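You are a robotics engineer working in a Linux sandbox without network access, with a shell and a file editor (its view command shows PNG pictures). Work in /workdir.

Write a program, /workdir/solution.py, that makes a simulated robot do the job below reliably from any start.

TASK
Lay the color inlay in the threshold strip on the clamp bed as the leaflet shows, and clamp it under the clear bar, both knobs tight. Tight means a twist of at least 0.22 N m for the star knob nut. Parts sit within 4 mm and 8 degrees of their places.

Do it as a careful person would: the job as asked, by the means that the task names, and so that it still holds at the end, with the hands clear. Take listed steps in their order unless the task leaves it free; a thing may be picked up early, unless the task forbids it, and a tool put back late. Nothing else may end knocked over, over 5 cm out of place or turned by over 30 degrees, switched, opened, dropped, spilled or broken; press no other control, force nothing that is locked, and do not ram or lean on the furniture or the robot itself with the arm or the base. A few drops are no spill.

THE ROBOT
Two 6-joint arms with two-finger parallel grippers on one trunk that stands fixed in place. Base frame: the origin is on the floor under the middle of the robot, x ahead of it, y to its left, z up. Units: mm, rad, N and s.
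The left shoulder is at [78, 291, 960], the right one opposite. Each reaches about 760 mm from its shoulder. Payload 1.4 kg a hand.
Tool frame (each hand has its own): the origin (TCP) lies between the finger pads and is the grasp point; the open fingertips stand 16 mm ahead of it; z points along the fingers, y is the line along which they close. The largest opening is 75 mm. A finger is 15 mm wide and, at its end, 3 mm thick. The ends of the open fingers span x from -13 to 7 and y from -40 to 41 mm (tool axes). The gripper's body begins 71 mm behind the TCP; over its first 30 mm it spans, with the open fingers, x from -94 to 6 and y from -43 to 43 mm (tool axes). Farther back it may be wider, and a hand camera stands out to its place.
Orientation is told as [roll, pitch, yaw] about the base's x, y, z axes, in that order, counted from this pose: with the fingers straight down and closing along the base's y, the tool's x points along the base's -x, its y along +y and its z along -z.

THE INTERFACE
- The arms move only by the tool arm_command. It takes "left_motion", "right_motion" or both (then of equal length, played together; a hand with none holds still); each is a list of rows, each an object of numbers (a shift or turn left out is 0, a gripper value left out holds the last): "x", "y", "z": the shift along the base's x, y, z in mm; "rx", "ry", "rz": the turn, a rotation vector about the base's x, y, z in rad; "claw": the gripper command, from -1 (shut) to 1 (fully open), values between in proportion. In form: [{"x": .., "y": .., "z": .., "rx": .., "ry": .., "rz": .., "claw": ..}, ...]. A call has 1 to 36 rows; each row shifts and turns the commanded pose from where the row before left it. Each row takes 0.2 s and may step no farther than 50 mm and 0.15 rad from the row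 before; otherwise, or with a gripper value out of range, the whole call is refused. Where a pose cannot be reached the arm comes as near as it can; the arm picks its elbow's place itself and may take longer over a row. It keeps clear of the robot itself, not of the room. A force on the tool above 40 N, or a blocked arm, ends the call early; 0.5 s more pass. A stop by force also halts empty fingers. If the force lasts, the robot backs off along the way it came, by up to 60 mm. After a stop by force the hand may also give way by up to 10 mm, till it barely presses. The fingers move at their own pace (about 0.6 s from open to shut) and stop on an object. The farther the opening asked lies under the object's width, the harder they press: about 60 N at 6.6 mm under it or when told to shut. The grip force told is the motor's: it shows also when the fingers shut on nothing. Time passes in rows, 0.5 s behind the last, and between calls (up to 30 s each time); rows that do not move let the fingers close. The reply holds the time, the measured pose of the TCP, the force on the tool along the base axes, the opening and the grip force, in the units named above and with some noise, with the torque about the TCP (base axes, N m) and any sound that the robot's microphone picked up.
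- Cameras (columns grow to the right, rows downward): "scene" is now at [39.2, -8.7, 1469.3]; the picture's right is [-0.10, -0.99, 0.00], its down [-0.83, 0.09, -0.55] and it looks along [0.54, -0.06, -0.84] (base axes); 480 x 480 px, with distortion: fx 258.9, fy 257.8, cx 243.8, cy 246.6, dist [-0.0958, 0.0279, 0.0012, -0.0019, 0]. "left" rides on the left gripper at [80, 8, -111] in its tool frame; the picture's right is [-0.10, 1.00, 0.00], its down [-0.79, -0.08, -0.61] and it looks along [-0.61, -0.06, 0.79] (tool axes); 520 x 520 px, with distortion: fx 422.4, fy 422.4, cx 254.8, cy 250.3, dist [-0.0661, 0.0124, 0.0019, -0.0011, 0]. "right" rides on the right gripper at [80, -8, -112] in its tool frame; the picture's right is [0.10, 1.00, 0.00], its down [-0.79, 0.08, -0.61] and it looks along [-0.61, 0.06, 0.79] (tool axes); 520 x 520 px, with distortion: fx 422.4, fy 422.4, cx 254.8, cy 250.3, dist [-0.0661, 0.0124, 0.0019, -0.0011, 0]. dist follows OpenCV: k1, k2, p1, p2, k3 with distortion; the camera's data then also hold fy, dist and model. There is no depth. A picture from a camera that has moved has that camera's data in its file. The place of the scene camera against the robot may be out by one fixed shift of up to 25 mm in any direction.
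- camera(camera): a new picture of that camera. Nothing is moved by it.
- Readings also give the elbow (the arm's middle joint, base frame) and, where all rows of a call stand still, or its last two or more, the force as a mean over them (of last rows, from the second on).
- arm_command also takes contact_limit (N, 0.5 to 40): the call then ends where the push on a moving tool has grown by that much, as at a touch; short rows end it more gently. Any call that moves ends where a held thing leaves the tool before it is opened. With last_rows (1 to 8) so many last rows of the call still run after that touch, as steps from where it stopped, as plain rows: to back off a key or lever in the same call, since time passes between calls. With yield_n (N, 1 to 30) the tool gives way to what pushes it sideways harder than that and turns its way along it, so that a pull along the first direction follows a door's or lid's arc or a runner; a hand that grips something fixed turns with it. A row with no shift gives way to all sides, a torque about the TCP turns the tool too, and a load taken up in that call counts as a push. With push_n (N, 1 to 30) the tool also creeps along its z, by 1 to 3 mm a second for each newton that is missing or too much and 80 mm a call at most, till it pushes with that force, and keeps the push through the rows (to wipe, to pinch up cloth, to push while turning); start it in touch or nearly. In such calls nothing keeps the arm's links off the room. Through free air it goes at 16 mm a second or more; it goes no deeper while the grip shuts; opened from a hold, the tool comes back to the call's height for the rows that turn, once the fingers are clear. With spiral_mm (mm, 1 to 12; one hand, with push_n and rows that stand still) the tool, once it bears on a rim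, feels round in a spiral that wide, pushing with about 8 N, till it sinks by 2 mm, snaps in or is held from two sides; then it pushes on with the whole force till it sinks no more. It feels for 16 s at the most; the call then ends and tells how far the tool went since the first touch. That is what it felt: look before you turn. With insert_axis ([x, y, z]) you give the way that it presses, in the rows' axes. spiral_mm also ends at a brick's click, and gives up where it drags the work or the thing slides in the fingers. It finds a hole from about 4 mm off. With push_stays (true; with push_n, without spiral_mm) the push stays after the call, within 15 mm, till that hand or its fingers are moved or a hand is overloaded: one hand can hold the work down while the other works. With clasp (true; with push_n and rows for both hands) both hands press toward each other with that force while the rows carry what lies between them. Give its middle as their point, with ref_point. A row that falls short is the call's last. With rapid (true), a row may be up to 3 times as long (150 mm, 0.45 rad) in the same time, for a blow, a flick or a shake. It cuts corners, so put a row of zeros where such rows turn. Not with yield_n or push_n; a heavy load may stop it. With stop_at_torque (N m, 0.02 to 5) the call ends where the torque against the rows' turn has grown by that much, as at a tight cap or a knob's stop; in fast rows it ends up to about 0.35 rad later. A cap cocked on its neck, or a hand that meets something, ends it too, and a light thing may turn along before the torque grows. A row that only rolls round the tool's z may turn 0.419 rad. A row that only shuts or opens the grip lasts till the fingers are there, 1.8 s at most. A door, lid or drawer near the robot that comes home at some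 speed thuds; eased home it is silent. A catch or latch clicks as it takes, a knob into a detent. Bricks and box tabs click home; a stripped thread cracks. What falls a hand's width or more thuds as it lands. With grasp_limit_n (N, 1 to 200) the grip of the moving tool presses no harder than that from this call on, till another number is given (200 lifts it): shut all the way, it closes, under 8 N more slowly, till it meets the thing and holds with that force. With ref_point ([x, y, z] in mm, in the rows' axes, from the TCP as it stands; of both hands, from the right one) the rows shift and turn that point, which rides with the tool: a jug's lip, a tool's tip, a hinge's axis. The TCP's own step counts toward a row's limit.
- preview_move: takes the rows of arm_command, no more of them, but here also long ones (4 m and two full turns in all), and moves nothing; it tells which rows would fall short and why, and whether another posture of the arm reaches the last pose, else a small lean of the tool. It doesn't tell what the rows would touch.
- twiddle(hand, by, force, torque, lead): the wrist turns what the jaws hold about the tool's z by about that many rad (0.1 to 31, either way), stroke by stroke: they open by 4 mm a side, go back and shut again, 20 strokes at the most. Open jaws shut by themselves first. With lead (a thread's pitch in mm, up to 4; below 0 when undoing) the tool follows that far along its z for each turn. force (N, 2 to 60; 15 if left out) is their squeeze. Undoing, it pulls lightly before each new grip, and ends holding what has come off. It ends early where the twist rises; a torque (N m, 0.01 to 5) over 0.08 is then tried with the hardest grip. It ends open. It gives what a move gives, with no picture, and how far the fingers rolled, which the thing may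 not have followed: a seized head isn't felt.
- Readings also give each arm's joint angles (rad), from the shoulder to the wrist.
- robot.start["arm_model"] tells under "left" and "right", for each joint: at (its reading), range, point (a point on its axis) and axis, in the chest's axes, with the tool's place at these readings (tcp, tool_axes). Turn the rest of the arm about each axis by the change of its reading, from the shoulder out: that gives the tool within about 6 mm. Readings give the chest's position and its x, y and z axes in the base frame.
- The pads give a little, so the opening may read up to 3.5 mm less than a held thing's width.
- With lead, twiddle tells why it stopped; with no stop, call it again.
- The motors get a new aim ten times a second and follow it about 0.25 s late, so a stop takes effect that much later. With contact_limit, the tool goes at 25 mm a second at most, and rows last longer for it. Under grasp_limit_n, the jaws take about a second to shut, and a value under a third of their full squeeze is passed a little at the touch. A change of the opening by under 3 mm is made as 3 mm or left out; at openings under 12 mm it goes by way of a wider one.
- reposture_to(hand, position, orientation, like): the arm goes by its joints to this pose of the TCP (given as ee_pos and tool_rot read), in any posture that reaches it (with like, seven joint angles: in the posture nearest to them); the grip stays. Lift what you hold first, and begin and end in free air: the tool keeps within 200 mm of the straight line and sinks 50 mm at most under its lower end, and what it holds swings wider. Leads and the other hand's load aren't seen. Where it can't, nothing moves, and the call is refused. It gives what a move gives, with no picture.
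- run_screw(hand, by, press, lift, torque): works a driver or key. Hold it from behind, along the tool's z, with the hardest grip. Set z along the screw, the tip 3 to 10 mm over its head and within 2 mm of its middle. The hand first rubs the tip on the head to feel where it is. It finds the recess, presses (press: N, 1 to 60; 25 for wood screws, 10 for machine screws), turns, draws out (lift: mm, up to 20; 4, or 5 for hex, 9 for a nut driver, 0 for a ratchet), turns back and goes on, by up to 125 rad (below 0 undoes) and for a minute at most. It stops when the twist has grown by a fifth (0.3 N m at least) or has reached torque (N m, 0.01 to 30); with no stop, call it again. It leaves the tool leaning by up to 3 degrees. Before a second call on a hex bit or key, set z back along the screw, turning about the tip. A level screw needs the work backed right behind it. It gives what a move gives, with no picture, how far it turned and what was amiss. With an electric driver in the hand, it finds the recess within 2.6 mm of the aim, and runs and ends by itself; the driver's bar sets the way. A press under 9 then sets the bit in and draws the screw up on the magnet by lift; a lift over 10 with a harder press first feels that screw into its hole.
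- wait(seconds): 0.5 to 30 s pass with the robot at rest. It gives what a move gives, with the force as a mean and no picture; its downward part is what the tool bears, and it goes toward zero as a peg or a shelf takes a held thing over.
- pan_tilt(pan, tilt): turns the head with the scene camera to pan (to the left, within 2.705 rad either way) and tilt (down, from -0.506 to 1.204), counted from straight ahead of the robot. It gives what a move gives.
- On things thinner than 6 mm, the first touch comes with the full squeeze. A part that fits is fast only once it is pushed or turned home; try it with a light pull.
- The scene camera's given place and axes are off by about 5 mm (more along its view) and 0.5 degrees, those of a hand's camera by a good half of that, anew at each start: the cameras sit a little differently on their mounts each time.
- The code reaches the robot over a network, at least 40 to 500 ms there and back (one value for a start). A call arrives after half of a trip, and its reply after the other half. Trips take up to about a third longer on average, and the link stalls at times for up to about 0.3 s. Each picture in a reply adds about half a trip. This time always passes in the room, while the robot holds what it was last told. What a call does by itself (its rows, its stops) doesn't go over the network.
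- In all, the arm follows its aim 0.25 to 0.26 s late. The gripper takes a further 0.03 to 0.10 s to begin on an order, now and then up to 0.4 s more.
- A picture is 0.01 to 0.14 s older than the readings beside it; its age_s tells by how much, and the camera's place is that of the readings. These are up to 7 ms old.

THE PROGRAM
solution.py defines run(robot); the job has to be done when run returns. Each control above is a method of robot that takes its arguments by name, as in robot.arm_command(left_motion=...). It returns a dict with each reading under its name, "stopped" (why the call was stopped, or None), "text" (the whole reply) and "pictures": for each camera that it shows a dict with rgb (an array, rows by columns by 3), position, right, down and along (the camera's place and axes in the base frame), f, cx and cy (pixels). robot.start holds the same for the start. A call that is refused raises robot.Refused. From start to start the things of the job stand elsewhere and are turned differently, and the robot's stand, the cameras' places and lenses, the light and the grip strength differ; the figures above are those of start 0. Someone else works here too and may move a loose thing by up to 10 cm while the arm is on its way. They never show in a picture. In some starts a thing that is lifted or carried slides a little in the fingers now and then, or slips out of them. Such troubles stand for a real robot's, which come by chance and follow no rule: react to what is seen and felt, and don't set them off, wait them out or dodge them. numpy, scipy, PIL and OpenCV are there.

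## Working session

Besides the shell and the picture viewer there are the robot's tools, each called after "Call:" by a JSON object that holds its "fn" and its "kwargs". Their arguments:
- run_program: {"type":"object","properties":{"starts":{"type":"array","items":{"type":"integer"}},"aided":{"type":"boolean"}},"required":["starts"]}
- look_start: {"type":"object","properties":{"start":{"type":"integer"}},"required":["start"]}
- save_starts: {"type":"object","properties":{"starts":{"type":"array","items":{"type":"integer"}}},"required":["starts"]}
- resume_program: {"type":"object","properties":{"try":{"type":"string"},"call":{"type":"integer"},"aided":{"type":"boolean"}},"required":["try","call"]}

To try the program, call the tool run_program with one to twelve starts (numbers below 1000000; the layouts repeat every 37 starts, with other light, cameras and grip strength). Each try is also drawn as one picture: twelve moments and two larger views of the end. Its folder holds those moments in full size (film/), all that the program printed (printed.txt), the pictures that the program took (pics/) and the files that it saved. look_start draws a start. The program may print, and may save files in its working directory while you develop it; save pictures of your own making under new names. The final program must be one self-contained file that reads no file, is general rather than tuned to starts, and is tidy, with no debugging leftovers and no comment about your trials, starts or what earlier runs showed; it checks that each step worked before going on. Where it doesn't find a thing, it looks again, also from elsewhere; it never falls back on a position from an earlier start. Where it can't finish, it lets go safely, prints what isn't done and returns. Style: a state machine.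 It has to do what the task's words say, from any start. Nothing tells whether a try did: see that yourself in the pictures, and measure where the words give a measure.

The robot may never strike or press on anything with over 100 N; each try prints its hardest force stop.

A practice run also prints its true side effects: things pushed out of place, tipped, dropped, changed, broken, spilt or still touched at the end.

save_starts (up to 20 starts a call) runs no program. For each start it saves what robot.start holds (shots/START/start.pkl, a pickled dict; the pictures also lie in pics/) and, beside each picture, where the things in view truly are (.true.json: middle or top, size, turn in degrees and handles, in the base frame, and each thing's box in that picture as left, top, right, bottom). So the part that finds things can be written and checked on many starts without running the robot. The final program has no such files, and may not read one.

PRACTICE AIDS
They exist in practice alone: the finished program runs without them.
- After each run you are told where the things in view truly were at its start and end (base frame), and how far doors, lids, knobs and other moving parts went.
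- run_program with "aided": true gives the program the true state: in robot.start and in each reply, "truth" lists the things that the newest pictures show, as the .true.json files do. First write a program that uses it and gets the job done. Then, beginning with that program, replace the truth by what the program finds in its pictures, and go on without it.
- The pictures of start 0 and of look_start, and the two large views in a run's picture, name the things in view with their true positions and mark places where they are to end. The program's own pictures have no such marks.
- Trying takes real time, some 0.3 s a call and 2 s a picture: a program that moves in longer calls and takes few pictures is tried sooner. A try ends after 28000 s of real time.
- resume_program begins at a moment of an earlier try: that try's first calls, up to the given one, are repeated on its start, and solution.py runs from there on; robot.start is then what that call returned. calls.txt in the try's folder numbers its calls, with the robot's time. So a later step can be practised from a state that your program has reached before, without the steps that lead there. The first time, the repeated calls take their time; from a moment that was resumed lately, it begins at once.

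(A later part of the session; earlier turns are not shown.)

```bash
cd /workdir && ls && ls src dev && wc -l src/*.py && cat src/00_head.py src/10_geom.py src/20_arm.py
```

```text
bak
dev
pics
runs
shots
solution.py
src
start0
dev:
_snap.py
armfit.py
barmc.py
barreach.py
base.py
bedfit.py
bedgeo.py
build.sh
bundle.py
cam.py
checks.py
clreach.py
col2.py
col3.py
debug.py
det1.py
det2.py
dims.py
ed.py
fake.py
fingerfit.py
fric.py
fric2.py
handview.py
kin.py
kin2.py
lib.py
plan1.py
replay.py
sheet.py
snap.py
stiff.py
t_clasp.py
t_first.py
t_fric.py
t_hand.py
t_knob.py
t_knob2.py
t_knob3.py
t_lash.py
t_noise.py
t_rad.py
t_side.py
t_stiff.py
t_survey.py

src:
00_head.py
10_geom.py
20_arm.py
30_view.py
40_things.py
50_fit.py
55_find.py
60_bench.py
70_plan.py
80_work.py
82_clasp.py
85_screw.py
90_job.py
    13 src/00_head.py
   168 src/10_geom.py
   313 src/20_arm.py
   121 src/30_view.py
   156 src/40_things.py
   122 src/50_fit.py
   259 src/55_find.py
   355 src/60_bench.py
   197 src/70_plan.py
   317 src/80_work.py
   169 src/82_clasp.py
    70 src/85_screw.py
   169 src/90_job.py
  2429 total
"""Lays the colour inlay in the threshold strip and clamps it under the clear bar."""

import collections
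import enum
import itertools
import math

import cv2
import numpy as np
from scipy.optimize import least_squares
from scipy.spatial import ConvexHull
from scipy.spatial.transform import Rotation

# ----------------------------------------------------------------- geometry

UP = np.array([0.0, 0.0, 1.0])
FINGERS_DOWN = np.diag([-1.0, 1.0, -1.0])


def spin(axis, angle):
    """The rotation about axis 0, 1 or 2; an array of angles gives an array of rotations."""
    R = np.zeros(np.shape(angle) + (3, 3))
    i, j = (axis + 1) % 3, (axis + 2) % 3
    R[..., axis, axis] = 1
    R[..., i, i] = R[..., j, j] = np.cos(angle)
    R[..., j, i] = np.sin(angle)
    R[..., i, j] = -R[..., j, i]
    return R


def rot_x(angle):
    return spin(0, angle)


def rot_y(angle):
    return spin(1, angle)


def rot_z(angle):
    return spin(2, angle)


def rot_exp(v):
    v = np.asarray(v, float)
    angle = np.linalg.norm(v, axis=-1)[..., None, None]
    K = np.cross(np.eye(3), v[..., None, :])
    return np.eye(3) + np.sinc(angle / math.pi) * K + np.sinc(angle / math.tau) ** 2 / 2 * K @ K


def rot_log(R):
    return Rotation.from_matrix(R.reshape(-1, 3, 3)).as_rotvec().reshape(R.shape[:-1])


def unit(v):
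    v = np.asarray(v, float)
    return v / (np.linalg.norm(v, axis=-1, keepdims=True) + 1e-12)


def wrap(a, period=math.tau):
    return (a + period / 2) % period - period / 2


def pose(p=(0, 0, 0), R=np.eye(3)):
    T = np.zeros(np.broadcast_shapes(np.shape(p)[:-1], np.shape(R)[:-2]) + (4, 4))
    T[..., :3, 3], T[..., :3, :3], T[..., 3, 3] = p, R, 1
    return T


def inverse(T):
    R = np.swapaxes(T[..., :3, :3], -1, -2)
    return pose(-(R @ T[..., :3, 3:])[..., 0], R)


def apply(T, points):
    moved = np.asarray(points, float) @ np.swapaxes(T[..., :3, :3], -1, -2)
    return moved + (T[:3, 3] if T.ndim == 2 else T[..., None, :3, 3])


def shifted(T, d):
    return pose(T[..., :3, 3] + d, T[..., :3, :3])


def nudged(T, x):
    """T shifted by x[:3] and turned by x[3:] about its own origin, in the parent's axes."""
    return pose(T[..., :3, 3] + x[..., :3], rot_exp(x[..., 3:]) @ T[..., :3, :3])


def offset(T, origin):
    """The x for which nudged(origin, x) is T."""
    turn = rot_log(T[..., :3, :3] @ np.swapaxes(origin[..., :3, :3], -1, -2))
    return np.concatenate([T[..., :3, 3] - origin[..., :3, 3], turn], axis=-1)


def distance(A, B):
    x = offset(A, B)
    return np.linalg.norm(x[:3]), np.linalg.norm(x[3:])


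def heading(T):
    return math.atan2(T[1, 0], T[0, 0])


def tilt(T):
    return math.acos(np.clip(T[2, 2], -1, 1))


def attitude(yaw, lean=0.0, roll=0.0):
    """Hand turned by yaw, leaning about its closing axis, which roll takes out of level."""
    return rot_z(yaw) @ rot_x(roll) @ rot_y(lean) @ FINGERS_DOWN


def grid(*axes):
    """Every combination of the given values, as one flat array for each axis."""
    return [a.ravel() for a in np.meshgrid(*axes, indexing="ij")]


def degrees(first, last, step):
    return np.radians(np.arange(first, last + step / 2, step))


def logistic(x):
    return 1 / (1 + np.exp(-np.clip(x, -30, 30)))


class Solid:
    """A convex body with points sampled along its edges, from a least radius outward."""

    def __init__(self, corners, spacing=2.0, fillet=0.0, beyond=0.0):
        hull = ConvexHull(corners)
        self.corners = hull.points[hull.vertices]
        self.fillet = fillet
        planes = []
        for e in hull.equations:
            if not any(e[:3] @ p[:3] > 0.99999 for p in planes):
                planes.append(e)
        self.planes = np.array(planes)
        on = abs(self.corners @ self.planes[:, :3].T + self.planes[:, 3]) < 0.02
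        rows = []
        for i, j in itertools.combinations(range(len(self.corners)), 2):
            faces = np.nonzero(on[i] & on[j])[0]
            if len(faces) == 2:
                a, d = self.corners[i], self.corners[j] - self.corners[i]
                count = max(1, int(np.linalg.norm(d) / spacing))
                normals = self.planes[faces, :3].ravel()
                rows += [np.r_[a + d * k / (count + 1), unit(d), normals, np.linalg.norm(d) / count]
                         for k in range(1, count + 1)]
        rows = np.array([row for row in rows if math.hypot(*row[:2]) >= beyond])
        self.points, self.tangents, self.face_a, self.face_b, self.lengths = np.split(rows, [3, 6, 9, 12], axis=1)

    def hollowed(self):
        """Turns the edges into those of a recess of this shape, open at the top."""
        level = abs(self.tangents[:, 2]) < 0.5
        self.points, self.tangents, self.lengths = self.points[level], self.tangents[level], self.lengths[level]
        self.face_a = -(self.face_a + self.face_b)[level] * (1, 1, 0)
        self.face_b = 0 * self.face_a + UP
        return self

    def hides(self, eye, points, margin=0.0):
        """Whether the sight lines from eye to the points pass through the body (its own frame)."""
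        grown = self.planes[:, 3] - self.fillet - margin
        start = self.planes[:, :3] @ eye + grown
        rate = (points - eye) @ self.planes[:, :3].T
        t = -start / np.where(abs(rate) < 1e-9, 1e-9, rate)
        enter = np.where(rate < 0, t, 0).max(axis=1)
        leave = np.where(rate >= 0, t, 1).min(axis=1)
        return enter < leave


def prism(outline, low, high):
    return [(x, y, z) for x, y in outline for z in (low, high)]


def box(length, width, low, high):
    return prism([(i * length / 2, j * width / 2) for i in (-1, 1) for j in (-1, 1)], low, high)


def lathe(profile, centre=(0, 0), sides=16):
    turns = np.arange(sides) * 2 * math.pi / sides
    return [(centre[0] + r * math.cos(a), centre[1] + r * math.sin(a), z) for r, z in profile for a in turns]




# ----------------------------------------------------------------- the arms

UPPER_ARM, FOREARM, FOREARM_BEND = 264.0, math.hypot(245, 60), math.atan2(60, 245)
SHOULDER_LINK, WRIST_LINK = 20.0, 74.0
TCP_FROM_WRIST = np.array([43.8, 0.0, 166.3])
JOINT_LOW = np.array([-2.583, -1.536, 0.035, -1.536, 0.035, -2.059])
JOINT_HIGH = np.array([3.019, 2.059, 2.7, 1.536, 3.107, 2.059])
FRICTION = np.array([2.8, 7.0, 3.5, 4.5, 4.5, 4.0]) / 1000
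STIFFNESS = np.array([80.0, 80.0, 80.0, 10.0, 10.0, 10.0]) * 1000
FULL_OPENING = 75.0
UNMODELLED = np.diag(np.array([0.4, 0.4, 0.4, 0.001, 0.001, 0.001]) ** 2)


class Setback(Exception):
    """A step did not work out; the state machine decides how to go on."""


def shoulder(side):
    return np.array([60.0, -300.0 * side, 960.0])


def forward(side, q):
    """Tool poses in the base frame for joint angles q (the six that move)."""
    swing, lift, elbow, wrist, sideways, roll = np.moveaxis(q, -1, 0)
    tip, fore = lift + elbow + wrist - math.pi, lift + elbow - FOREARM_BEND
    out = SHOULDER_LINK + UPPER_ARM * np.sin(lift) + FOREARM * np.sin(fore) - WRIST_LINK * np.sin(tip)
    up = UPPER_ARM * np.cos(lift) + FOREARM * np.cos(fore) - WRIST_LINK * np.cos(tip)
    R = rot_z(side * swing) @ rot_y(tip) @ rot_x(side * (math.pi / 2 - sideways)) @ rot_z(-side * roll)
    R = R @ FINGERS_DOWN
    p = np.stack([out * np.cos(swing), side * out * np.sin(swing), up], axis=-1)
    return pose(p + shoulder(side) + R @ TCP_FROM_WRIST, R)


def backward(side, T):
    """Joint angles for tool poses, and how far the elbow is from stretched out, in mm."""
    w = T[..., :3, 3] - T[..., :3, :3] @ TCP_FROM_WRIST - shoulder(side)
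    swing = np.arctan2(w[..., 1], w[..., 0])
    R = rot_z(-swing) @ T[..., :3, :3]
    tip, sideways = np.arctan2(-R[..., 0, 2], -R[..., 2, 2]), np.arcsin(np.clip(R[..., 1, 2], -1, 1))
    R = rot_x(-sideways) @ rot_y(-tip) @ R @ FINGERS_DOWN
    out = np.hypot(w[..., 0], w[..., 1]) - SHOULDER_LINK + WRIST_LINK * np.sin(tip)
    up = w[..., 2] + WRIST_LINK * np.cos(tip)
    span = np.hypot(out, up)
    bend = np.arccos(np.clip((span ** 2 - UPPER_ARM ** 2 - FOREARM ** 2) / (2 * UPPER_ARM * FOREARM), -1, 1))
    lift = np.arctan2(out, up) - np.arctan2(FOREARM * np.sin(bend), UPPER_ARM + FOREARM * np.cos(bend))
    elbow = bend + FOREARM_BEND
    roll = -side * np.arctan2(R[..., 1, 0], R[..., 0, 0])
    q = [side * swing, lift, elbow, tip + math.pi - lift - elbow, math.pi / 2 - side * sideways, roll]
    return np.stack(q, axis=-1), UPPER_ARM + FOREARM - span


def gravity_torques(side, q):
    """Rough torques of the arm's own weight on its joints, in N m."""
    swing, lift, elbow, wrist, sideways, roll = np.moveaxis(q, -1, 0)
    tip = lift + elbow + wrist - math.pi
    upper, fore = UPPER_ARM * np.sin(lift), FOREARM * np.sin(lift + elbow - FOREARM_BEND)
    bent = rot_y(tip) @ rot_x(side * (math.pi / 2 - sideways))
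    R = bent @ rot_z(-side * roll) @ FINGERS_DOWN
    hand = R @ np.array([20.0, 0.0, 60.0])
    moment = np.cross(hand, -0.9 * UP)
    at_wrist = 0.9 * hand[..., 0] - 1.15 * WRIST_LINK * np.sin(tip)
    at_elbow = at_wrist + 2.0 * fore
    torques = [0 * swing, at_elbow + 3.3 * upper, at_elbow, at_wrist,
               -side * (moment * bent[..., 0]).sum(-1), side * (moment * R[..., 2]).sum(-1)]
    return np.stack(torques, axis=-1) / 102


class Calibration:
    """Where a hand truly is on the bench, given its joint readings; learnt from pictures.

    The unknowns are the joints' zero errors, their sag under load and their play, small
    displacements of the arm's foot and of the hand on the wrist, and a smooth drift of the hand's
    place with the posture, which is largest where the elbow is nearly straight.
    """

    ZERO, SAG, PLAY, FOOT, FLANGE, DRIFT = (slice(6 * k, 6 * k + 6 if k < 5 else None) for k in range(6))
    SPREAD = np.r_[[0.03] * 6, 1e-6, 0.003, 0.003, 0.015, 0.02, 0.02, 0.002, [0.0007] * 5,
                   [18.0] * 3, [0.012] * 3, [1.0] * 3, [0.004] * 3,
                   np.outer([1.5] * 6 + [0], [1, 1, 1]).ravel() + np.r_[[0] * 18, 6, 1, 2]]

    def __init__(self, side, base):
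        self.side, self.base = side, base
        self.x = np.zeros(len(self.SPREAD))
        self.covariance = np.diag(self.SPREAD ** 2)
        self.sightings = []
        self.slack = np.zeros(6)
        self.last_miss = np.eye(4)

    def moved(self, change):
        """Follows each joint through its play, from -1 to 1."""
        self.slack = np.clip(self.slack + change / 0.004, -1, 1)

    def modelled(self, q, slack, x):
        straight = np.logaddexp(0, (0.98 - q[..., 2:3]) / 0.04) * 0.1
        shapes = np.concatenate([q - (0.2, 0.8, 1.0, 1.1, 1.57, 0.0), straight], axis=-1) * (1, 1, 1, 1, 1, 0.3, 1)
        drift = (shapes[..., None] * x[..., self.DRIFT].reshape(*x.shape[:-1], 7, 3)).sum(axis=-2)
        true = q + x[..., self.ZERO] + x[..., self.SAG] * gravity_torques(self.side, q) + x[..., self.PLAY] * slack
        T = shifted(forward(self.side, true), (rot_z(self.side * q[..., 0]) @ drift[..., None])[..., 0])
        foot = pose(shoulder(self.side))
        return self.base @ nudged(foot, x[..., self.FOOT]) @ inverse(foot) @ T @ nudged(np.eye(4), x[..., self.FLANGE])

    def slopes(self, q, slack):
        steps = self.SPREAD * 1e-3
        T = self.modelled(q[:, None], slack[:, None], self.x + np.diag(steps))
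        return np.swapaxes(offset(T, self.modelled(q, slack, self.x)[:, None]), 1, 2) / steps

    def tool(self, q):
        return self.modelled(q, self.slack, self.x) @ self.last_miss

    def joints(self, T, margin=0.08):
        """The readings at which the tool is truly at T, and whether the arm gets there with a margin to its stops."""
        told = inverse(self.base) @ T
        for _ in range(4):
            q, spare = backward(self.side, told)
            told = forward(self.side, q) @ inverse(self.tool(q)) @ T
        q, spare = backward(self.side, told)
        inside = np.all((q > JOINT_LOW + margin) & (q < JOINT_HIGH - margin), axis=-1)
        return q, inside & (spare > 0.5 + 40 * margin)

    def noise(self, J):
        loose = J[..., self.ZERO] * (0.0015, 0.0005, 0.0005, 0.0015, 0.0012, 0.0012)
        return loose @ np.swapaxes(loose, -1, -2) + UNMODELLED

    def doubt(self, q):
        J = self.slopes(q[None], self.slack[None])[0]
        return J @ self.covariance @ J.T + self.noise(J)

    def learn(self, q, T, information):
        """Takes in that the tool was seen at T."""
        noise = self.noise(self.slopes(q[None], self.slack[None])[0])
        weight = np.linalg.inv(np.eye(6) + information @ noise) @ information
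        self.sightings.append((q, self.slack, T, (weight + weight.T) / 2))
        Q, slack, seen, W = (np.array(column) for column in zip(*self.sightings[-120:]))
        prior = np.diag(self.SPREAD ** -2.0)
        for _ in range(3):
            J, e = self.slopes(Q, slack), offset(self.modelled(Q, slack, self.x), seen)
            trust = 1 / (1 + np.einsum("ni,nij,nj->n", e, W, e) / 40)
            JW = np.swapaxes(J, 1, 2) @ W * trust[:, None, None]
            self.covariance = np.linalg.inv(prior + (JW @ J).sum(axis=0))
            self.x = self.x - self.covariance @ (prior @ self.x + np.einsum("naj,nj->a", JW, e))
        self.last_miss = inverse(self.modelled(q, self.slack, self.x)) @ T


def between(a, b, shares):
    return np.add(a, np.outer(shares, np.subtract(b, a)))


def eased(count):
    """Shares of a way for count rows, with a gentle start and end."""
    speed = np.minimum(1, np.minimum(np.arange(1, count + 1), np.arange(count, 0, -1)) / 3)
    return np.cumsum(speed) / speed.sum()


class Lag:
    """By how much each joint stays behind its aim, learnt from the moves through free air.

    There is a sag that changes slowly with posture and load, and a drag against the way that the
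    joint last went, which grows up to the joint's friction.
    """

    def __init__(self):
        self.sag, self.friction, self.drag = np.zeros(6), FRICTION, np.zeros(6)
        self.covariance = np.array([np.diag([0.003, friction / 2]) ** 2 for friction in FRICTION])

    def follow(self, change):
        self.drag = np.clip(self.drag + change, -self.friction, self.friction)
        self.covariance[:, 0, 0] += 2e-5 * abs(change).max()

    def load_changed(self):
        self.covariance[:, 0, 0] += 0.015 ** 2

    def unload(self):
        self.sag = np.zeros(6)
        self.load_changed()

    def learn(self, lag):
        share = self.drag / self.friction
        slope = np.c_[np.ones(6), share]
        spread = (self.covariance * slope[:, None]).sum(axis=2)
        gain = spread / ((spread * slope).sum(axis=1, keepdims=True) + 0.002 ** 2)
        self.covariance -= gain[:, :, None] * spread[:, None]
        self.covariance += np.diag([0.0008, 0.0002]) ** 2
        sag, friction = gain.T * (lag - self.sag - self.drag)
        self.sag, self.friction = self.sag + sag, np.clip(self.friction + friction, FRICTION / 3, FRICTION * 3)
        self.drag = share * self.friction


def play(parts, rest=1, opening=None, **options):
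    """Sends one arm, or both together, through their aims, which are joint angles."""
    motions = {arm.name + "_motion": arm.rows(aims, rest) for arm, aims in parts.items()}
    for rows in motions.values():
        if opening is not None:
            rows[0]["claw"] = float(np.clip(2 * opening / FULL_OPENING - 1, -1, 1))
    for first in range(0, len(rows), 36):
        some = {name: rows[first:first + 36] for name, rows in motions.items()}
        reply = next(iter(parts)).robot.arm_command(**some, **options)
        for arm in parts:
            arm.read(reply)
        if reply["stopped"] or "hand out of reach" in reply["text"]:
            for arm in parts:
                arm.aim, arm.lag.drag = arm.q, np.zeros(6)
                arm.lag.load_changed()
            raise Setback(f"a move was {reply['stopped'] or 'cut short'}")


class Arm:
    """Moves one arm through true poses on the bench, making up for the lag of its joints."""

    def __init__(self, robot, name):
        self.robot, self.name = robot, name
        self.side = 1 if name == "right" else -1
        self.model, self.lag = Calibration(self.side, np.eye(4)), Lag()
        self.q = np.delete(robot.start[name + "_joint angles"], 2)
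        self.read(robot.start)
        self.aim = self.q
        self.told_mount = inverse(forward(self.side, self.q)) @ View(robot.start["pictures"][name]).told
        self.mount = self.told_mount
        self.held = self.in_hand = None

    def read(self, reply):
        R = Rotation.from_euler("xyz", reply[self.name + "_tool_rot"]).as_matrix()
        q = backward(self.side, pose(reply[self.name + "_ee_pos"], R @ FINGERS_DOWN))[0]
        self.model.moved(q - self.q)
        self.q = q
        self.opening = float(reply[self.name + "_grip_width"])
        self.moment = np.array(reply[self.name + "_moment"], float)
        trace(self, reply)  #dbg

    @property
    def tool(self):
        return self.model.tool(self.q)

    def joints(self, poses):
        q, reachable = self.model.joints(poses, 0.0)
        if not reachable.all():
            raise Setback(f"the {self.name} arm does not reach there")
        return q

    def rows(self, aims, rest):
        """The rows of a call that goes through the aims, which are joint angles, and then stands still."""
        aims = np.array([self.aim, *aims, *[aims[-1] if len(aims) else self.aim] * rest])
        for change in np.diff(aims, axis=0):
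            self.lag.follow(change)
        self.aim, poses = aims[-1], forward(self.side, aims)
        return [dict(zip(("x", "y", "z", "rx", "ry", "rz"), map(float, step))) for step in offset(poses[1:], poses[:-1])]

    def play(self, aims, rest=1, opening=None, **options):
        play({self: aims}, rest, opening, **options)

    def sampled(self, way, step):
        """As few points on way(shares), a curve of joint angles, as the step in mm allows."""
        for count in itertools.count(2):
            aims = way(np.r_[0, eased(count)])
            x = offset(forward(self.side, aims[1:]), forward(self.side, aims[:-1]))
            if np.linalg.norm(x[:, :3], axis=1).max() < step and np.linalg.norm(x[:, 3:], axis=1).max() < min(0.12, step / 80):
                return aims[1:]

    def sweep(self, way, step=42.0, opening=None):
        self.play(self.sampled(way, step), 2, opening)
        self.lag.learn(self.aim - self.q)

    def slopes(self, q):
        """How the fingertips shift and turn with each joint."""
        tips = forward(self.side, q + 1e-5 * np.eye(7, 6)) @ pose(FINGER_LENGTH * UP)
        return offset(tips[:6], tips[6]) / 1e-5

    def way_to(self, T, step, force=(0, 0, 0)):
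        """Aims that take up the joints' friction and then lead to the true pose T, to push there with a force."""
        end = self.joints(T)
        drag = self.lag.friction * np.clip((end - self.q) / 0.002, -1, 1)
        start = self.aim - self.lag.drag + drag
        end = end + self.lag.sag + drag + self.slopes(end)[:, :3] @ force / STIFFNESS
        return [start, *self.sampled(lambda shares: between(start, end, shares), step)]

    def move(self, T, step=6.0, opening=None):
        """A short, fine move through free air."""
        self.play(self.way_to(T, step), 1, opening)
        self.lag.learn(self.aim - self.q)
        log("     move", show(offset(self.tool, T)), "sag", self.lag.sag * 1000, self.lag.friction * 1000)  #dbg

    def settle(self, T, within=0.7, axes=(1, 1, 0.5), tries=4):
        for _ in range(tries):
            self.move(T)
            error = offset(self.tool, T)
            if np.linalg.norm(error[:3] * axes) < within and np.linalg.norm(error[3:]) < 0.012:
                return

    def press(self, T, force=(0, 0, 0), step=3.0):
        """Heads for T, where the hand is to meet something and push on it; returns how far it ends from T."""
        self.play(self.way_to(T, step, force), 2)
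        log("     press", show(offset(self.tool, T)))  #dbg
        return offset(self.tool, T)

    def way_along(self, poses, forces):
        """Aims that lead the tool through true poses, a row for each, pushing with one force or one for each."""
        joints = self.joints(poses)
        drags = self.lag.friction * np.clip(np.gradient(joints, axis=0) / 0.002, -1, 1)
        forces = np.broadcast_to(forces, (len(joints), 3))
        return joints + self.lag.sag + drags + [self.slopes(q)[:, :3] @ f / STIFFNESS for q, f in zip(joints, forces)]

    def follow(self, poses, forces=(0, 0, 0), rest=1):
        self.play(self.way_along(poses, forces), rest)

    def relax(self):
        """Takes the strain out of the joints, so that the hand stays put when it lets go."""
        self.play(between(self.aim, self.q + self.lag.sag, (0.5, 1)))
        self.lag.drag = np.zeros(6)

    def set_opening(self, opening, force=200):
        self.play([], opening=opening, grasp_limit_n=force)
        self.play([], rest=2)
```

```bash
cd /workdir && cat src/82_clasp.py src/85_screw.py
```

```text
# ----------------------------------------------------------------- the bar behind the bed

def leftward(bar):
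    """The bar's pose with its x to the left, so that its y points toward the robot."""
    return bar.T if bar.T[1, 0] > 0 else bar.T @ HALF_TURN


def find_again(bench, bar, arms):
    """Makes sure with the hands' cameras that the bar is where it was, and measures it anew."""
    T = refit_slab([bench.look(arm) for arm in arms], BAR, bar.T, bench.covers([bar]), 14, 0.45)
    bar.forget()
    if T is None:
        raise Setback("the bar is not where it was")
    bar.T = T


class Tow:
    """One stroke of shut fingers that brings the bar to where it is easier to take.

    Hooked over its far edge, they draw it near and in line with the bed. Once it is, they push it
    by its end toward the middle between the arms.
    """

    HOOK = 12.0

    def __init__(self, bench, bar):
        self.bench, self.bar, self.cost, self.start = bench, bar, np.inf, leftward(bar)
        yaws, rolls = degrees(-180, 165, 15), degrees(0, 70, 5)
        R = attitude(yaws[:, None], 0.0, rolls)
        for (first, last, force, extra), arm in itertools.product(self.strokes(), bench.arms):
            ends = [pose(point - FINGER_LENGTH * R[..., 2], R) for point in (first, last)]
            costs = [posture_cost(arm, poses) + 3 * rolls for poses in ends]
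            for cost, poses, obstacles in zip(costs, ends, (bench.obstacles(), bench.obstacles([bar]))):
                if (can := np.isfinite(cost)).any():
                    cost[can] += room_cost(hand_room(arm, shifted(poses[can], 3 * UP), 0, obstacles))
            total = costs[0].min(axis=1) + costs[1].min(axis=1) + extra
            if total.min() < self.cost:
                yaw, self.cost, self.arm, self.force = total.argmin(), total.min(), arm, force
                self.first, self.last = (poses[yaw, cost[yaw].argmin()] for poses, cost in zip(ends, costs))
        log("tow", self.cost, *([self.arm.name, describe(self.first), self.first[:3, 3], describe(self.last), self.last[:3, 3]] if np.isfinite(self.cost) else []))  #dbg

    def strokes(self):
        """Where the fingertips might start and end, with which force, and how much less that would be worth."""
        T, (length, width, height) = self.start, BAR_SIZE
        left, right = apply(T, np.outer((1, -1), (length / 2, 0, 0)))[:, 0]
        on_table = T[2, 3] < TABLE + 2
        line = BOARD_HIGH[0] + width / 2 if on_table else np.clip(min(left, right), 80, 112)
        if max(left, right) > line + 25:
            for along in (-90, -45, 0, 40, 80, 120):
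                first = apply(T, (along * np.sign(left - right), -width / 2 - self.HOOK, height - 1))
                last = np.array([line + width / 2 + self.HOOK, first[1], TABLE * on_table + height - 1])
                if first[0] > last[0] + 12:
                    yield first, last, -2.5 * UP, 5 * (along <= 0) + abs(along - 70) / 60
            return
        aside = np.mean([apply(arm.model.base, shoulder(arm.side))[1] for arm in self.bench.arms]) - T[1, 3]
        slides = np.sign(aside) * np.arange(10, min(abs(aside), 150), 10)
        room = clearance(T @ pose(np.outer(slides, (1, 0, 0))), BAR.surface, self.bench.bodies([self.bar])) if len(slides) else []
        for slide in slides[np.cumprod(np.greater(room, 5)) > 0][3:][::-3]:
            first = apply(T, (-np.sign(slide) * (length / 2 + 14), 0, 6))
            yield first, first + (slide + 7 * np.sign(slide)) * T[:3, 0], -0.3 * UP, -abs(slide) / 20

    def draw(self):
        bench, arm, bar = self.bench, self.arm, self.bar
        bench.use(arm)
        bench.travel(arm, raised(self.first, 60), FULL_OPENING)
        find_again(bench, bar, [arm])
        first = shifted(self.first, bar.T[:3, 3] - self.start[:3, 3])
        arm.set_opening(0, 30)
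        arm.settle(shifted(first, 12 * UP), 1.5)
        arm.press(first, self.force)
        bar.forget()
        shares = np.r_[0, eased(max(8, int(distance(self.last, first)[0] / 4)))]
        arm.follow(nudged(first, np.outer(shares, offset(self.last, first))), self.force, 2)
        log("  towed", show(offset(arm.tool, self.last)))  #dbg
        arm.move(shifted(self.last, 50 * UP), 8)


class Clasp:
    """Brings the bar to the board's front, pressed end to end between the shut fingers of both hands.

    It serves where the bar lies too far off for one hand to close across it. The hands lean out to
    get there and may come more upright on the way back, so that the bar lands on an edge and settles.
    """

    FORCE, GAP, HIGH = 7.0, 9.0, STUD_TOP + 32

    def __init__(self, bench, planner):
        self.bench, self.bar = bench, planner.thing
        self.cost, options = np.inf, [self.holds_at_rest(arm) for arm in bench.arms]
        places = planner.stage_places()[:, 6] + abs(np.array(STAGE)[:, 1] - self.bar.middle[1] / 2) / 90
        for place, roll in itertools.product(cheapest(places, 7), degrees(0, 36, 12)):
            landing = pose(STAGE[place] + (6 + 15 * math.sin(roll)) * UP, rot_y(roll) @ rot_z(math.pi / 2)) @ pose(-BAR.middle)
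            costs = [cost + self.cost_along(arm, self.way(landing)[3:], holds, -1) for arm, (holds, cost) in zip(bench.arms, options)]
            cost = max(cost.min() for cost in costs) + 2 * roll + places[place] - places.min()
            if cost < self.cost:
                self.cost, self.landing = cost, landing
                self.holds = [holds[cost.argmin()] for (holds, _), cost in zip(options, costs)]
        log("clasp", self.cost, *([self.landing[:3, 3], np.degrees(tilt(self.landing)), [describe(h) for h in self.holds]] if np.isfinite(self.cost) else []))  #dbg

    def way(self, landing):
        """The bar's poses: at rest, just lifted, high up, over the bed, high in front, landed."""
        start = leftward(self.bar)
        high, front = (shifted(T, (self.HIGH - T[2, 3]) * UP) for T in (pose(start[:3, 3], rot_z(heading(start))), landing))
        return np.array([start, shifted(start, 25 * UP), high, nudged(high, offset(front, high) / 2), front, landing])

    def cost_along(self, arm, way, holds, low):
        """For each hold: the worst posture on the way, and how cramped it is at the way's low pose."""
        poses = way[:, None] @ holds
        cost = posture_cost(arm, poses).max(axis=0)
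        if (can := np.isfinite(cost)).any():
            for gap in (0, self.GAP):
                cost[can] += room_cost(hand_room(arm, poses[low, can] @ pose((-gap, 0, 0)), 0, self.bench.obstacles([self.bar]))) / 4
        return cost

    def holds_at_rest(self, arm):
        """Poses, in the bar's frame, at which a hand lays its fingers' edges flat against its end; and their costs."""
        R = attitude(0.0, 0.0, degrees(-50, 50, 2.5))
        tips = apply(pose(R=R), finger_points(0.0))
        lowest = tips[..., 2].min(axis=1)
        touch = tips[..., 2] < lowest[:, None] + BAR_SIZE[2] - 2
        at = [BAR_SIZE[0] / 2 - tips[..., 0].min(axis=1), -(tips[..., 1] * touch).sum(axis=1) / touch.sum(axis=1), 2 - lowest]
        holds = pose(R=rot_z(math.pi * (arm.side > 0))) @ pose(np.stack(at, axis=1), R)
        return holds, self.cost_along(arm, self.way(np.eye(4))[:3], holds, 0)

    def beside(self, T, hold, height):
        return raised(T @ hold @ pose((-self.GAP, 0, 0)), height)

    def lead(self, start, end, forces=(FORCE, FORCE), gaps=(0, 0)):
        """Leads both hands with the bar from one pose to another, while their force and their gap to its ends change.

        Returns the bar's middle, and whether the hands are as far apart as the bar is long.
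        """
        shares = np.r_[0, eased(max(10, int(distance(end, start)[0] / 9)))]
        poses = nudged(start, np.outer(shares, offset(end, start)))
        force, gap = between(*np.transpose([forces, gaps]), shares).T
        parts = {}
        for arm, hold in zip(self.bench.arms, self.holds):
            inward = arm.side * poses[:, :3, 0]
            parts[arm] = arm.way_along(shifted(poses @ hold, -gap[:, None] * inward), force[:, None] * inward)
        play(parts, 2)
        left, right = (apply(arm.tool @ inverse(hold), BAR.middle) for arm, hold in zip(self.bench.arms, self.holds))
        log("  clasp", *[show(offset(arm.tool, end @ hold)) for arm, hold in zip(self.bench.arms, self.holds)])  #dbg
        return (left + right) / 2, (left - right) @ end[:3, 0] > -3 * self.FORCE

    def carry(self):
        bench, bar = self.bench, self.bar
        for arm, hold in zip(bench.arms, self.holds):
            bench.travel(arm, self.beside(leftward(bar), hold, 60), FULL_OPENING)
        find_again(bench, bar, bench.arms)
        for arm, hold in zip(bench.arms, self.holds):
            arm.set_opening(0, 30)
            arm.settle(self.beside(leftward(bar), hold, 22), 2.0)
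            arm.press(self.beside(leftward(bar), hold, 0))
        find_again(bench, bar, bench.arms)
        way = self.way(self.landing)
        bar.forget()
        self.lead(way[0], way[0], (0, self.FORCE), (self.GAP, 0))
        for start, end in zip(way, way[1:]):
            bar.last_place, held = self.lead(start, end)
            [peek(bench, arm) for arm in bench.arms[:1]]  #dbg
            if not held:
                break
        self.lead(end, end, (self.FORCE, 0), (0, self.GAP))
        for arm, hold in zip(bench.arms, self.holds):
            arm.move(self.beside(end, hold, 50), 8, FULL_OPENING)
        if not held:
            raise Setback("the bar slipped from between the hands")


class Screw:
    """A knob on its stud, turned stroke by stroke by the hand that reaches round it best."""

    OPENING, GRIP, RESERVE = 52.0, 45, math.radians(25)
    SNUG, FIRM = 0.25, 0.48
    NEARLY_DOWN, LOWEST = STUD_TOP - 5.0, STUD_TOP - 11.0

    def __init__(self, bench, knob):
        self.bench, self.knob = bench, knob
        yaws, ways = degrees(0, 350, 10), []
        for arm in bench.arms:
            poses = np.swapaxes([self.hand(yaws, lean) for lean in range(len(LEANS))], 0, 1)
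            cost = np.maximum(posture_cost(arm, poses), posture_cost(arm, shifted(poses, HOVER * UP)))
            cost += room_cost(clearance(poses, hand_points(arm, self.OPENING), bench.obstacles([knob])), 3)
            cost = worst_within(cost, math.ceil((STROKE + self.RESERVE) / yaws[1]))
            yaw, lean = np.unravel_index(cost.argmin(), cost.shape)
            ways.append((cost.min(), arm, lean, yaws[yaw]))
        cost, self.arm, self.lean, self.first = min(ways, key=lambda way: way[0])
        log("screw", self.arm.name, cost, np.degrees(LEANS[self.lean]), np.degrees(self.first))  #dbg
        if not np.isfinite(cost):
            raise Setback("no hand reaches round the knob")
        self.last, self.yaw = self.first - STROKE - self.RESERVE, self.first

    def hand(self, yaw, lean=None):
        lean = self.lean if lean is None else lean
        return pose(self.knob.T[:3, 3] + HUB_HEIGHT * UP, rot_z(yaw)) @ pose(-FINGER_ENDS[lean], attitude(0, LEANS[lean]))

    def first_flat(self):
        """The first yaw of the hand's range at which the pads lie on the star's flats."""
        return self.first - (self.first - heading(self.knob.T)) % KNOB.period

    def grip(self):
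        self.arm.set_opening(0, self.GRIP)
        if not 31 < self.arm.opening < 41:
            self.knob.forget()
            raise Setback("the knob is not on its stud")

    def twist(self, angle):
        """Turns the knob clockwise, with a new grip where the hand's range is used up. Returns the torque that it then bears."""
        if self.yaw < self.last + 0.1:
            self.arm.relax()
            self.arm.play([], 1, self.OPENING)
            self.arm.follow(self.hand(np.linspace(self.yaw, self.first_flat(), 22)))
            self.yaw = self.first_flat()
            self.grip()
        angle = min(angle, self.yaw - self.last)
        self.arm.follow(self.hand(np.linspace(self.yaw, self.yaw - angle, 2 + int(angle / 0.105))), -0.5 * UP, 2)
        self.knob.T, self.yaw = screwed(self.knob.T, angle), self.yaw - angle
        log("  twist", self.knob.T[2, 3], np.degrees(self.yaw), show(offset(self.arm.tool, self.hand(self.yaw))), self.arm.moment[2], self.arm.opening)  #dbg
        return self.arm.moment[2]

    def turn_down(self, level, torque):
        """Turns the knob till it is down to the level or has borne the torque twice running. Returns whether it has."""
        bench, arm, self.yaw = self.bench, self.arm, self.first_flat()
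        bench.use(arm)
        bench.travel(arm, shifted(self.hand(self.yaw), HOVER * UP), self.OPENING)
        bench.look(arm)
        arm.settle(shifted(self.hand(self.yaw), 14 * UP), 1.5)
        arm.move(self.hand(self.yaw))
        self.grip()
        borne, step = 0, 8
        while borne < 2 and self.knob.T[2, 3] > level:
            borne = borne + 1 if self.twist(math.radians(step)) > torque else 0
            step = 6 if borne else 75 if self.knob.T[2, 3] > self.NEARLY_DOWN else 25
        arm.relax()
        arm.set_opening(self.OPENING)
        arm.move(shifted(self.hand(self.yaw), 2 * HOVER * UP))
        return borne == 2
```

```bash
cd /workdir && cat src/90_job.py dev/t_clasp.py dev/debug.py dev/build.sh
```

```text
# ----------------------------------------------------------------- the state machine

State = enum.Enum("State", "SURVEY CHOOSE INSPECT FIND FETCH TAKE SHIFT LAY CHECK TIGHTEN RECOVER RETIRE DONE")
Step = collections.namedtuple("Step", "kind place")
STEPS = [Step(STRIP, 0), *(Step(piece, place) for piece in PIECES for place in (0, 1)),
         Step(BAR, 0), Step(KNOB, 0), Step(KNOB, 1)]
MOST_SETBACKS, MOST_GRIPS, MOST_TOWS, EASY = 8, 14, 8, 3.2


class Job:
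    """Goes through the leaflet's steps; each state does its part and names the state to follow."""

    def __init__(self, robot):
        self.robot = robot
        self.bench = Bench(robot)
        self.worker = Worker(self.bench)
        self.done, self.surveyed, self.inspected, self.tight = {}, False, False, False
        self.step = self.thing = self.planner = self.arm = self.trouble = None
        self.setbacks, self.grips, self.tows = collections.Counter(), collections.Counter(), 0

    def run(self, state=State.SURVEY):
        while state is not State.DONE:
            snapshot(self, state)  #dbg
            log("STATE", state.name, self.step and (self.step.kind.name, self.step.place), CALLS())  #dbg
            try:
                state = getattr(self, state.name.lower())()
            except (Setback, self.robot.Refused) as trouble:
                self.trouble = trouble
                log("SETBACK", trouble)  #dbg
                state = State.DONE if state is State.RETIRE else State.RECOVER
        left = [f"laying a {step.kind.name}" for step in STEPS if step not in self.done]
        left += ["tightening the knobs"] * (not self.tight)
        print(f"Not done: {', '.join(left)} ({self.trouble})." if left else "The inlay is laid and clamped.")

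    def survey(self):
        self.bench.survey()
        self.surveyed = True
        return State.CHOOSE

    def choose(self):
        """Takes up the first step that is not done, with the loose thing nearest to its place."""
        self.done = {step: thing for step, thing in self.done.items() if thing.laid}
        step = next((step for step in STEPS if step not in self.done), None)
        if step is None:
            self.step = None
            return State.TIGHTEN
        if step.kind is BAR and not self.inspected:
            return State.INSPECT
        goal = self.worker.place_of(*step)

        def remoteness(thing):
            place = thing.last_place if thing.T is None else thing.middle
            return 400 if place is None else abs(place[1] - 3 * goal[1, 3])

        if step != self.step:
            self.step = step
            self.thing = min((thing for thing in self.bench.all_of(step.kind) if not thing.laid), key=remoteness)
            self.planner = Planner(self.bench, self.thing, goal)
        return State.FIND

    def inspect(self):
        """Looks the whole inlay over before it is covered; a piece that has left its seat is to be laid again."""
        for place in (0, 1):
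            pieces = [(step, thing) for step, thing in self.done.items() if step.kind in PIECES and step.place == place]
            point = np.mean([thing.middle for _, thing in pieces], axis=0)
            view = self.bench.look_at(self.bench.nearest_arm(point), point, 230, None, 0.3)
            for step, thing in pieces:
                if view and self.bench.shows_whole(view, thing.kind, thing.T, self.bench.things):
                    thing.laid = False
                    thing.laid = self.worker.piece_is_seated(view, thing, self.worker.place_of(*step))
        self.inspected = all(thing.laid for thing in self.done.values())
        self.step = None
        return State.CHOOSE

    def find(self):
        self.bench.search([self.thing], self.thing.last_place)
        if self.thing.T is None:
            raise Setback(f"a {self.thing.kind.name} cannot be found")
        return State.FETCH if self.thing.kind is BAR and self.thing.middle[0] > 50 else State.TAKE

    def fetch(self):
        """The bar lies behind the bed: one hand takes it there, or both bring it to the front, or it is towed first."""
        plan, clasp = self.planner.pick(), Clasp(self.bench, self.planner)
        grip_cost = plan.cost if plan else np.inf
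        if min(grip_cost, clasp.cost) > EASY and self.tows < MOST_TOWS:
            tow = Tow(self.bench, self.thing)
            if tow.cost < np.inf:
                self.tows += 1
                tow.draw()
                return State.FIND
        if grip_cost <= clasp.cost + 0.5:
            return State.TAKE
        clasp.carry()
        return State.FIND

    def take(self):
        self.grips[self.step] += 1
        self.arm = self.worker.take(self.planner)
        cost = self.planner.laying(self.arm, self.arm.in_hand[None])[0][0]
        return State.LAY if cost < (6 if self.grips[self.step] < 3 else np.inf) else State.SHIFT

    def shift(self):
        """The grip will not do for laying the thing: it is put down where a better one can be had."""
        if self.grips[self.step] > MOST_GRIPS:
            raise Setback(f"no grip will do for laying the {self.thing.kind.name}")
        self.worker.put_aside(self.arm, self.planner)
        return State.FIND

    def lay(self):
        goal = self.planner.laying(self.arm, self.arm.in_hand[None])[1][0]
        if self.step.kind is STRIP:
            self.worker.lay_slab(self.arm, goal, 8)
        elif self.step.kind is BAR:
            self.worker.lay_slab(self.arm, goal, STUD_TOP - goal[2, 3])
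        elif self.step.kind is KNOB:
            self.worker.start_knob(self.arm, goal)
        else:
            self.worker.lay_piece(self.arm, goal)
        return State.CHECK

    def check(self):
        if self.step.kind is STRIP:
            in_place = self.worker.fit_inlay(self.bench.look(self.arm)).share > 0.7
        elif self.step.kind is BAR:
            in_place = self.worker.bar_is_seated(self.thing)
        elif self.step.kind is KNOB:
            in_place = self.worker.knob_is_on(self.bench.look(self.arm), self.thing)
        else:
            in_place = self.worker.piece_is_seated(self.bench.look(self.arm), self.thing, self.planner.goal)
        if not in_place:
            raise Setback(f"the {self.thing.kind.name} does not lie in its place")
        self.thing.laid, self.done[self.step] = True, self.thing
        return State.CHOOSE

    def tighten(self):
        """Takes the knobs in turn, since one that gets far ahead would lever the bar up against the other."""
        left, right = (Screw(self.bench, self.done[Step(KNOB, place)]) for place in (0, 1))
        if left.knob.T[2, 3] > Screw.NEARLY_DOWN:
            left.turn_down(Screw.NEARLY_DOWN, Screw.SNUG)
        for screw, torque in ((right, Screw.SNUG), (left, Screw.FIRM), (right, Screw.FIRM)):
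            if not screw.turn_down(Screw.LOWEST, torque):
                screw.knob.laid = False
                raise Setback("a knob turns without getting tight")
        self.tight = True
        return State.RETIRE

    def recover(self):
        """Empties the hands and has another go at the step, unless it has failed too often."""
        self.setbacks[self.step] += 1
        if self.setbacks[self.step] > MOST_SETBACKS + 2:
            return State.RETIRE
        for arm in self.bench.arms if self.surveyed else ():
            self.worker.back_off(arm)
            if arm.held:
                self.worker.put_aside(arm, self.planner)
        if self.setbacks[self.step] > MOST_SETBACKS:
            return State.RETIRE
        return State.CHOOSE if self.surveyed else State.SURVEY

    def retire(self):
        for arm in self.bench.arms:
            self.bench.park(arm)
        return State.DONE


def run(robot):
    Job(robot).run()

STEPS[1:]=[Step(BAR,0)]
def run(robot):
    job=Job(Counted(robot)); job.inspected=True
    lay=job.lay
    def stop(): 
        if job.step.kind is BAR: raise SystemExit
        return lay()
    job.lay=stop
    try: job.run()
    except SystemExit: job.worker.put_aside(job.arm,job.planner)


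import pickle, time as _time
VIEWS = []
_LOG = []
np.set_printoptions(precision=1, suppress=True, linewidth=200)
def log(*a):
    if not _LOG: _LOG.append(open("dbg.txt", "w"))
    print(*[round(float(x), 2) if isinstance(x, (float, np.floating)) else x for x in a], file=_LOG[0], flush=True)
def show(x):
    return np.r_[x[:3], np.degrees(x[3:])]
def record(view, name, arm=None):
    d = dict(name=name, rgb=view.image.astype(np.uint8), T=view.T.copy(), told=view.told, focal=view.focal, centre=view.centre, dist=view.dist, free=np.packbits(view.free))
    if arm is not None:
        d.update(tool=arm.tool, mount=arm.mount, opening=arm.opening, q=arm.q, base=arm.model.base, pinned=view.pinned)
    view.index = len(VIEWS)
    VIEWS.append(None)
    with open("views.pkl", "ab") as f: pickle.dump(d, f)
TAG=['']
def trace(arm, r):
    if not hasattr(arm,'aim'): return
    n=arm.name
    d=dict(name=n, tag=TAG[0], call=_N[0], aim=arm.aim, q=arm.q, j=np.delete(r[n+'_joint angles'],2), sag=arm.lag.sag, drag=arm.lag.drag, friction=arm.lag.friction, F=np.array(r[n+'_wrist_force']), M=arm.moment, opening=arm.opening, tool=arm.tool, text=r['text'] if TAG[0] else '')
    with open("trace.pkl","ab") as f: pickle.dump(d,f)
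def describe(T):
    y=T[:3,1]; yaw=np.arctan2(-y[0],y[1]); roll=np.arcsin(y[2]); z=(rot_z(yaw)@rot_x(roll)).T@T[:3,2]
    return 'y%d l%d r%d'%tuple(np.rint(np.degrees([yaw,np.arctan2(-z[0],-z[2]),roll])))

_N=[0,0.0]
def CALLS(): return "call %d t=%d" % tuple(_N)
class Counted:
    def __init__(self, robot): self._r=robot; self.start=robot.start; self.Refused=robot.Refused
    def __getattr__(self, name):
        def f(**k):
            r=getattr(self._r,name)(**k); _N[0]+=1; _N[1]=r.get("t",_N[1])
            if r.get("sound") or "sound" in r["text"].lower() and "none" not in r["text"].lower().split("sound")[1][:12]: log("   SOUND", r["text"].lower().split("sound")[1][:90].replace("\n"," | "))
            odd=[l for l in r["text"].split("\n") if l and not l.startswith(("t:","left_","right_","chest","head","left joints","right joints"))]
            if odd and name=="arm_command": log("   TEXT",odd)
            if r.get("stopped"): log("   STOPPED", r["stopped"])
            return r
        return f
def run(robot):
    Job(Counted(robot)).run()

def snapshot(job, state):
    if state.name not in ("CHOOSE","LAY","TAKE","FETCH","RECOVER","FIND"): return
    b=job.bench; ix=lambda t: None if t is None else b.things.index(t)
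    d=dict(state=state.name, inspected=job.inspected, red=b.bed_redness, light=b.light, things=[{k:v for k,v in t.__dict__.items() if k!="kind"} for t in b.things],
           done=[(STEPS.index(s),ix(t)) for s,t in job.done.items()], step=job.step and STEPS.index(job.step), thing=ix(job.thing), arm=job.arm and job.arm.name,
           arms=[dict(model=a.model.__dict__, lag=a.lag.__dict__, held=ix(a.held), own={k:v for k,v in a.__dict__.items() if k not in("robot","model","lag","held")}) for a in b.arms])
    with open("snaps.pkl","ab") as f: pickle.dump((_N[0],d),f)
def restore(robot, blob):
    import base64, zlib
    n,d=pickle.loads(zlib.decompress(base64.b64decode(blob))); _N[0]=n
    robot=Counted(robot); st=dict(robot.start); st["pictures"]={k:robot._r.camera(camera=k)["pictures"][k] for k in ("left","right")}; robot.start=st; _N[0]+=2
    job=Job(robot); b=job.bench; b.bed_redness,b.light=d["red"],d.get("light") or {k:(w,w@TINT-0.02,240.) for k,w in d["wood"].items()}
    for t,x in zip(b.things,d["things"]): t.__dict__.update(x)
    for a,x in zip(b.arms,d["arms"]):
        a.model.__dict__.update(x["model"]); a.lag.__dict__.update(x["lag"]); a.__dict__.update(x["own"]); a.held=None if x["held"] is None else b.things[x["held"]]
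        if a.name==d["arm"]: job.arm=a
    job.surveyed=True; job.inspected=d.get("inspected",True)
    job.done={STEPS[s]:b.things[t] for s,t in d["done"]}
    if d["step"] is not None:
        job.step=STEPS[d["step"]]; job.thing=b.things[d["thing"]]; job.planner=Planner(b,job.thing,job.worker.place_of(*job.step))
    return job, State[d["state"]]
PEEK=[True]
def peek(bench, arm):
    if not PEEK[0]: return
    r=bench.robot.camera(camera=arm.name); v=View(r["pictures"][arm.name]); v.T=arm.tool@arm.mount; v.pinned=False; record(v,arm.name,arm)
    log("  peek",len(VIEWS)-1,[(t["centre"],t["yaw"],t["tilt"]) for t in r.get("truth",[]) if "bar" in t["name"]])
#!/bin/bash
# usage: build.sh final | build.sh [extra files]
cd /workdir
if [ "$1" = final ]; then cat src/*.py | grep -v '#dbg$' > solution.py; else cat src/*.py dev/debug.py "$@" > solution.py; fi
python3 -c "compile(open('solution.py').read(),'s','exec')" && wc -l solution.py
```

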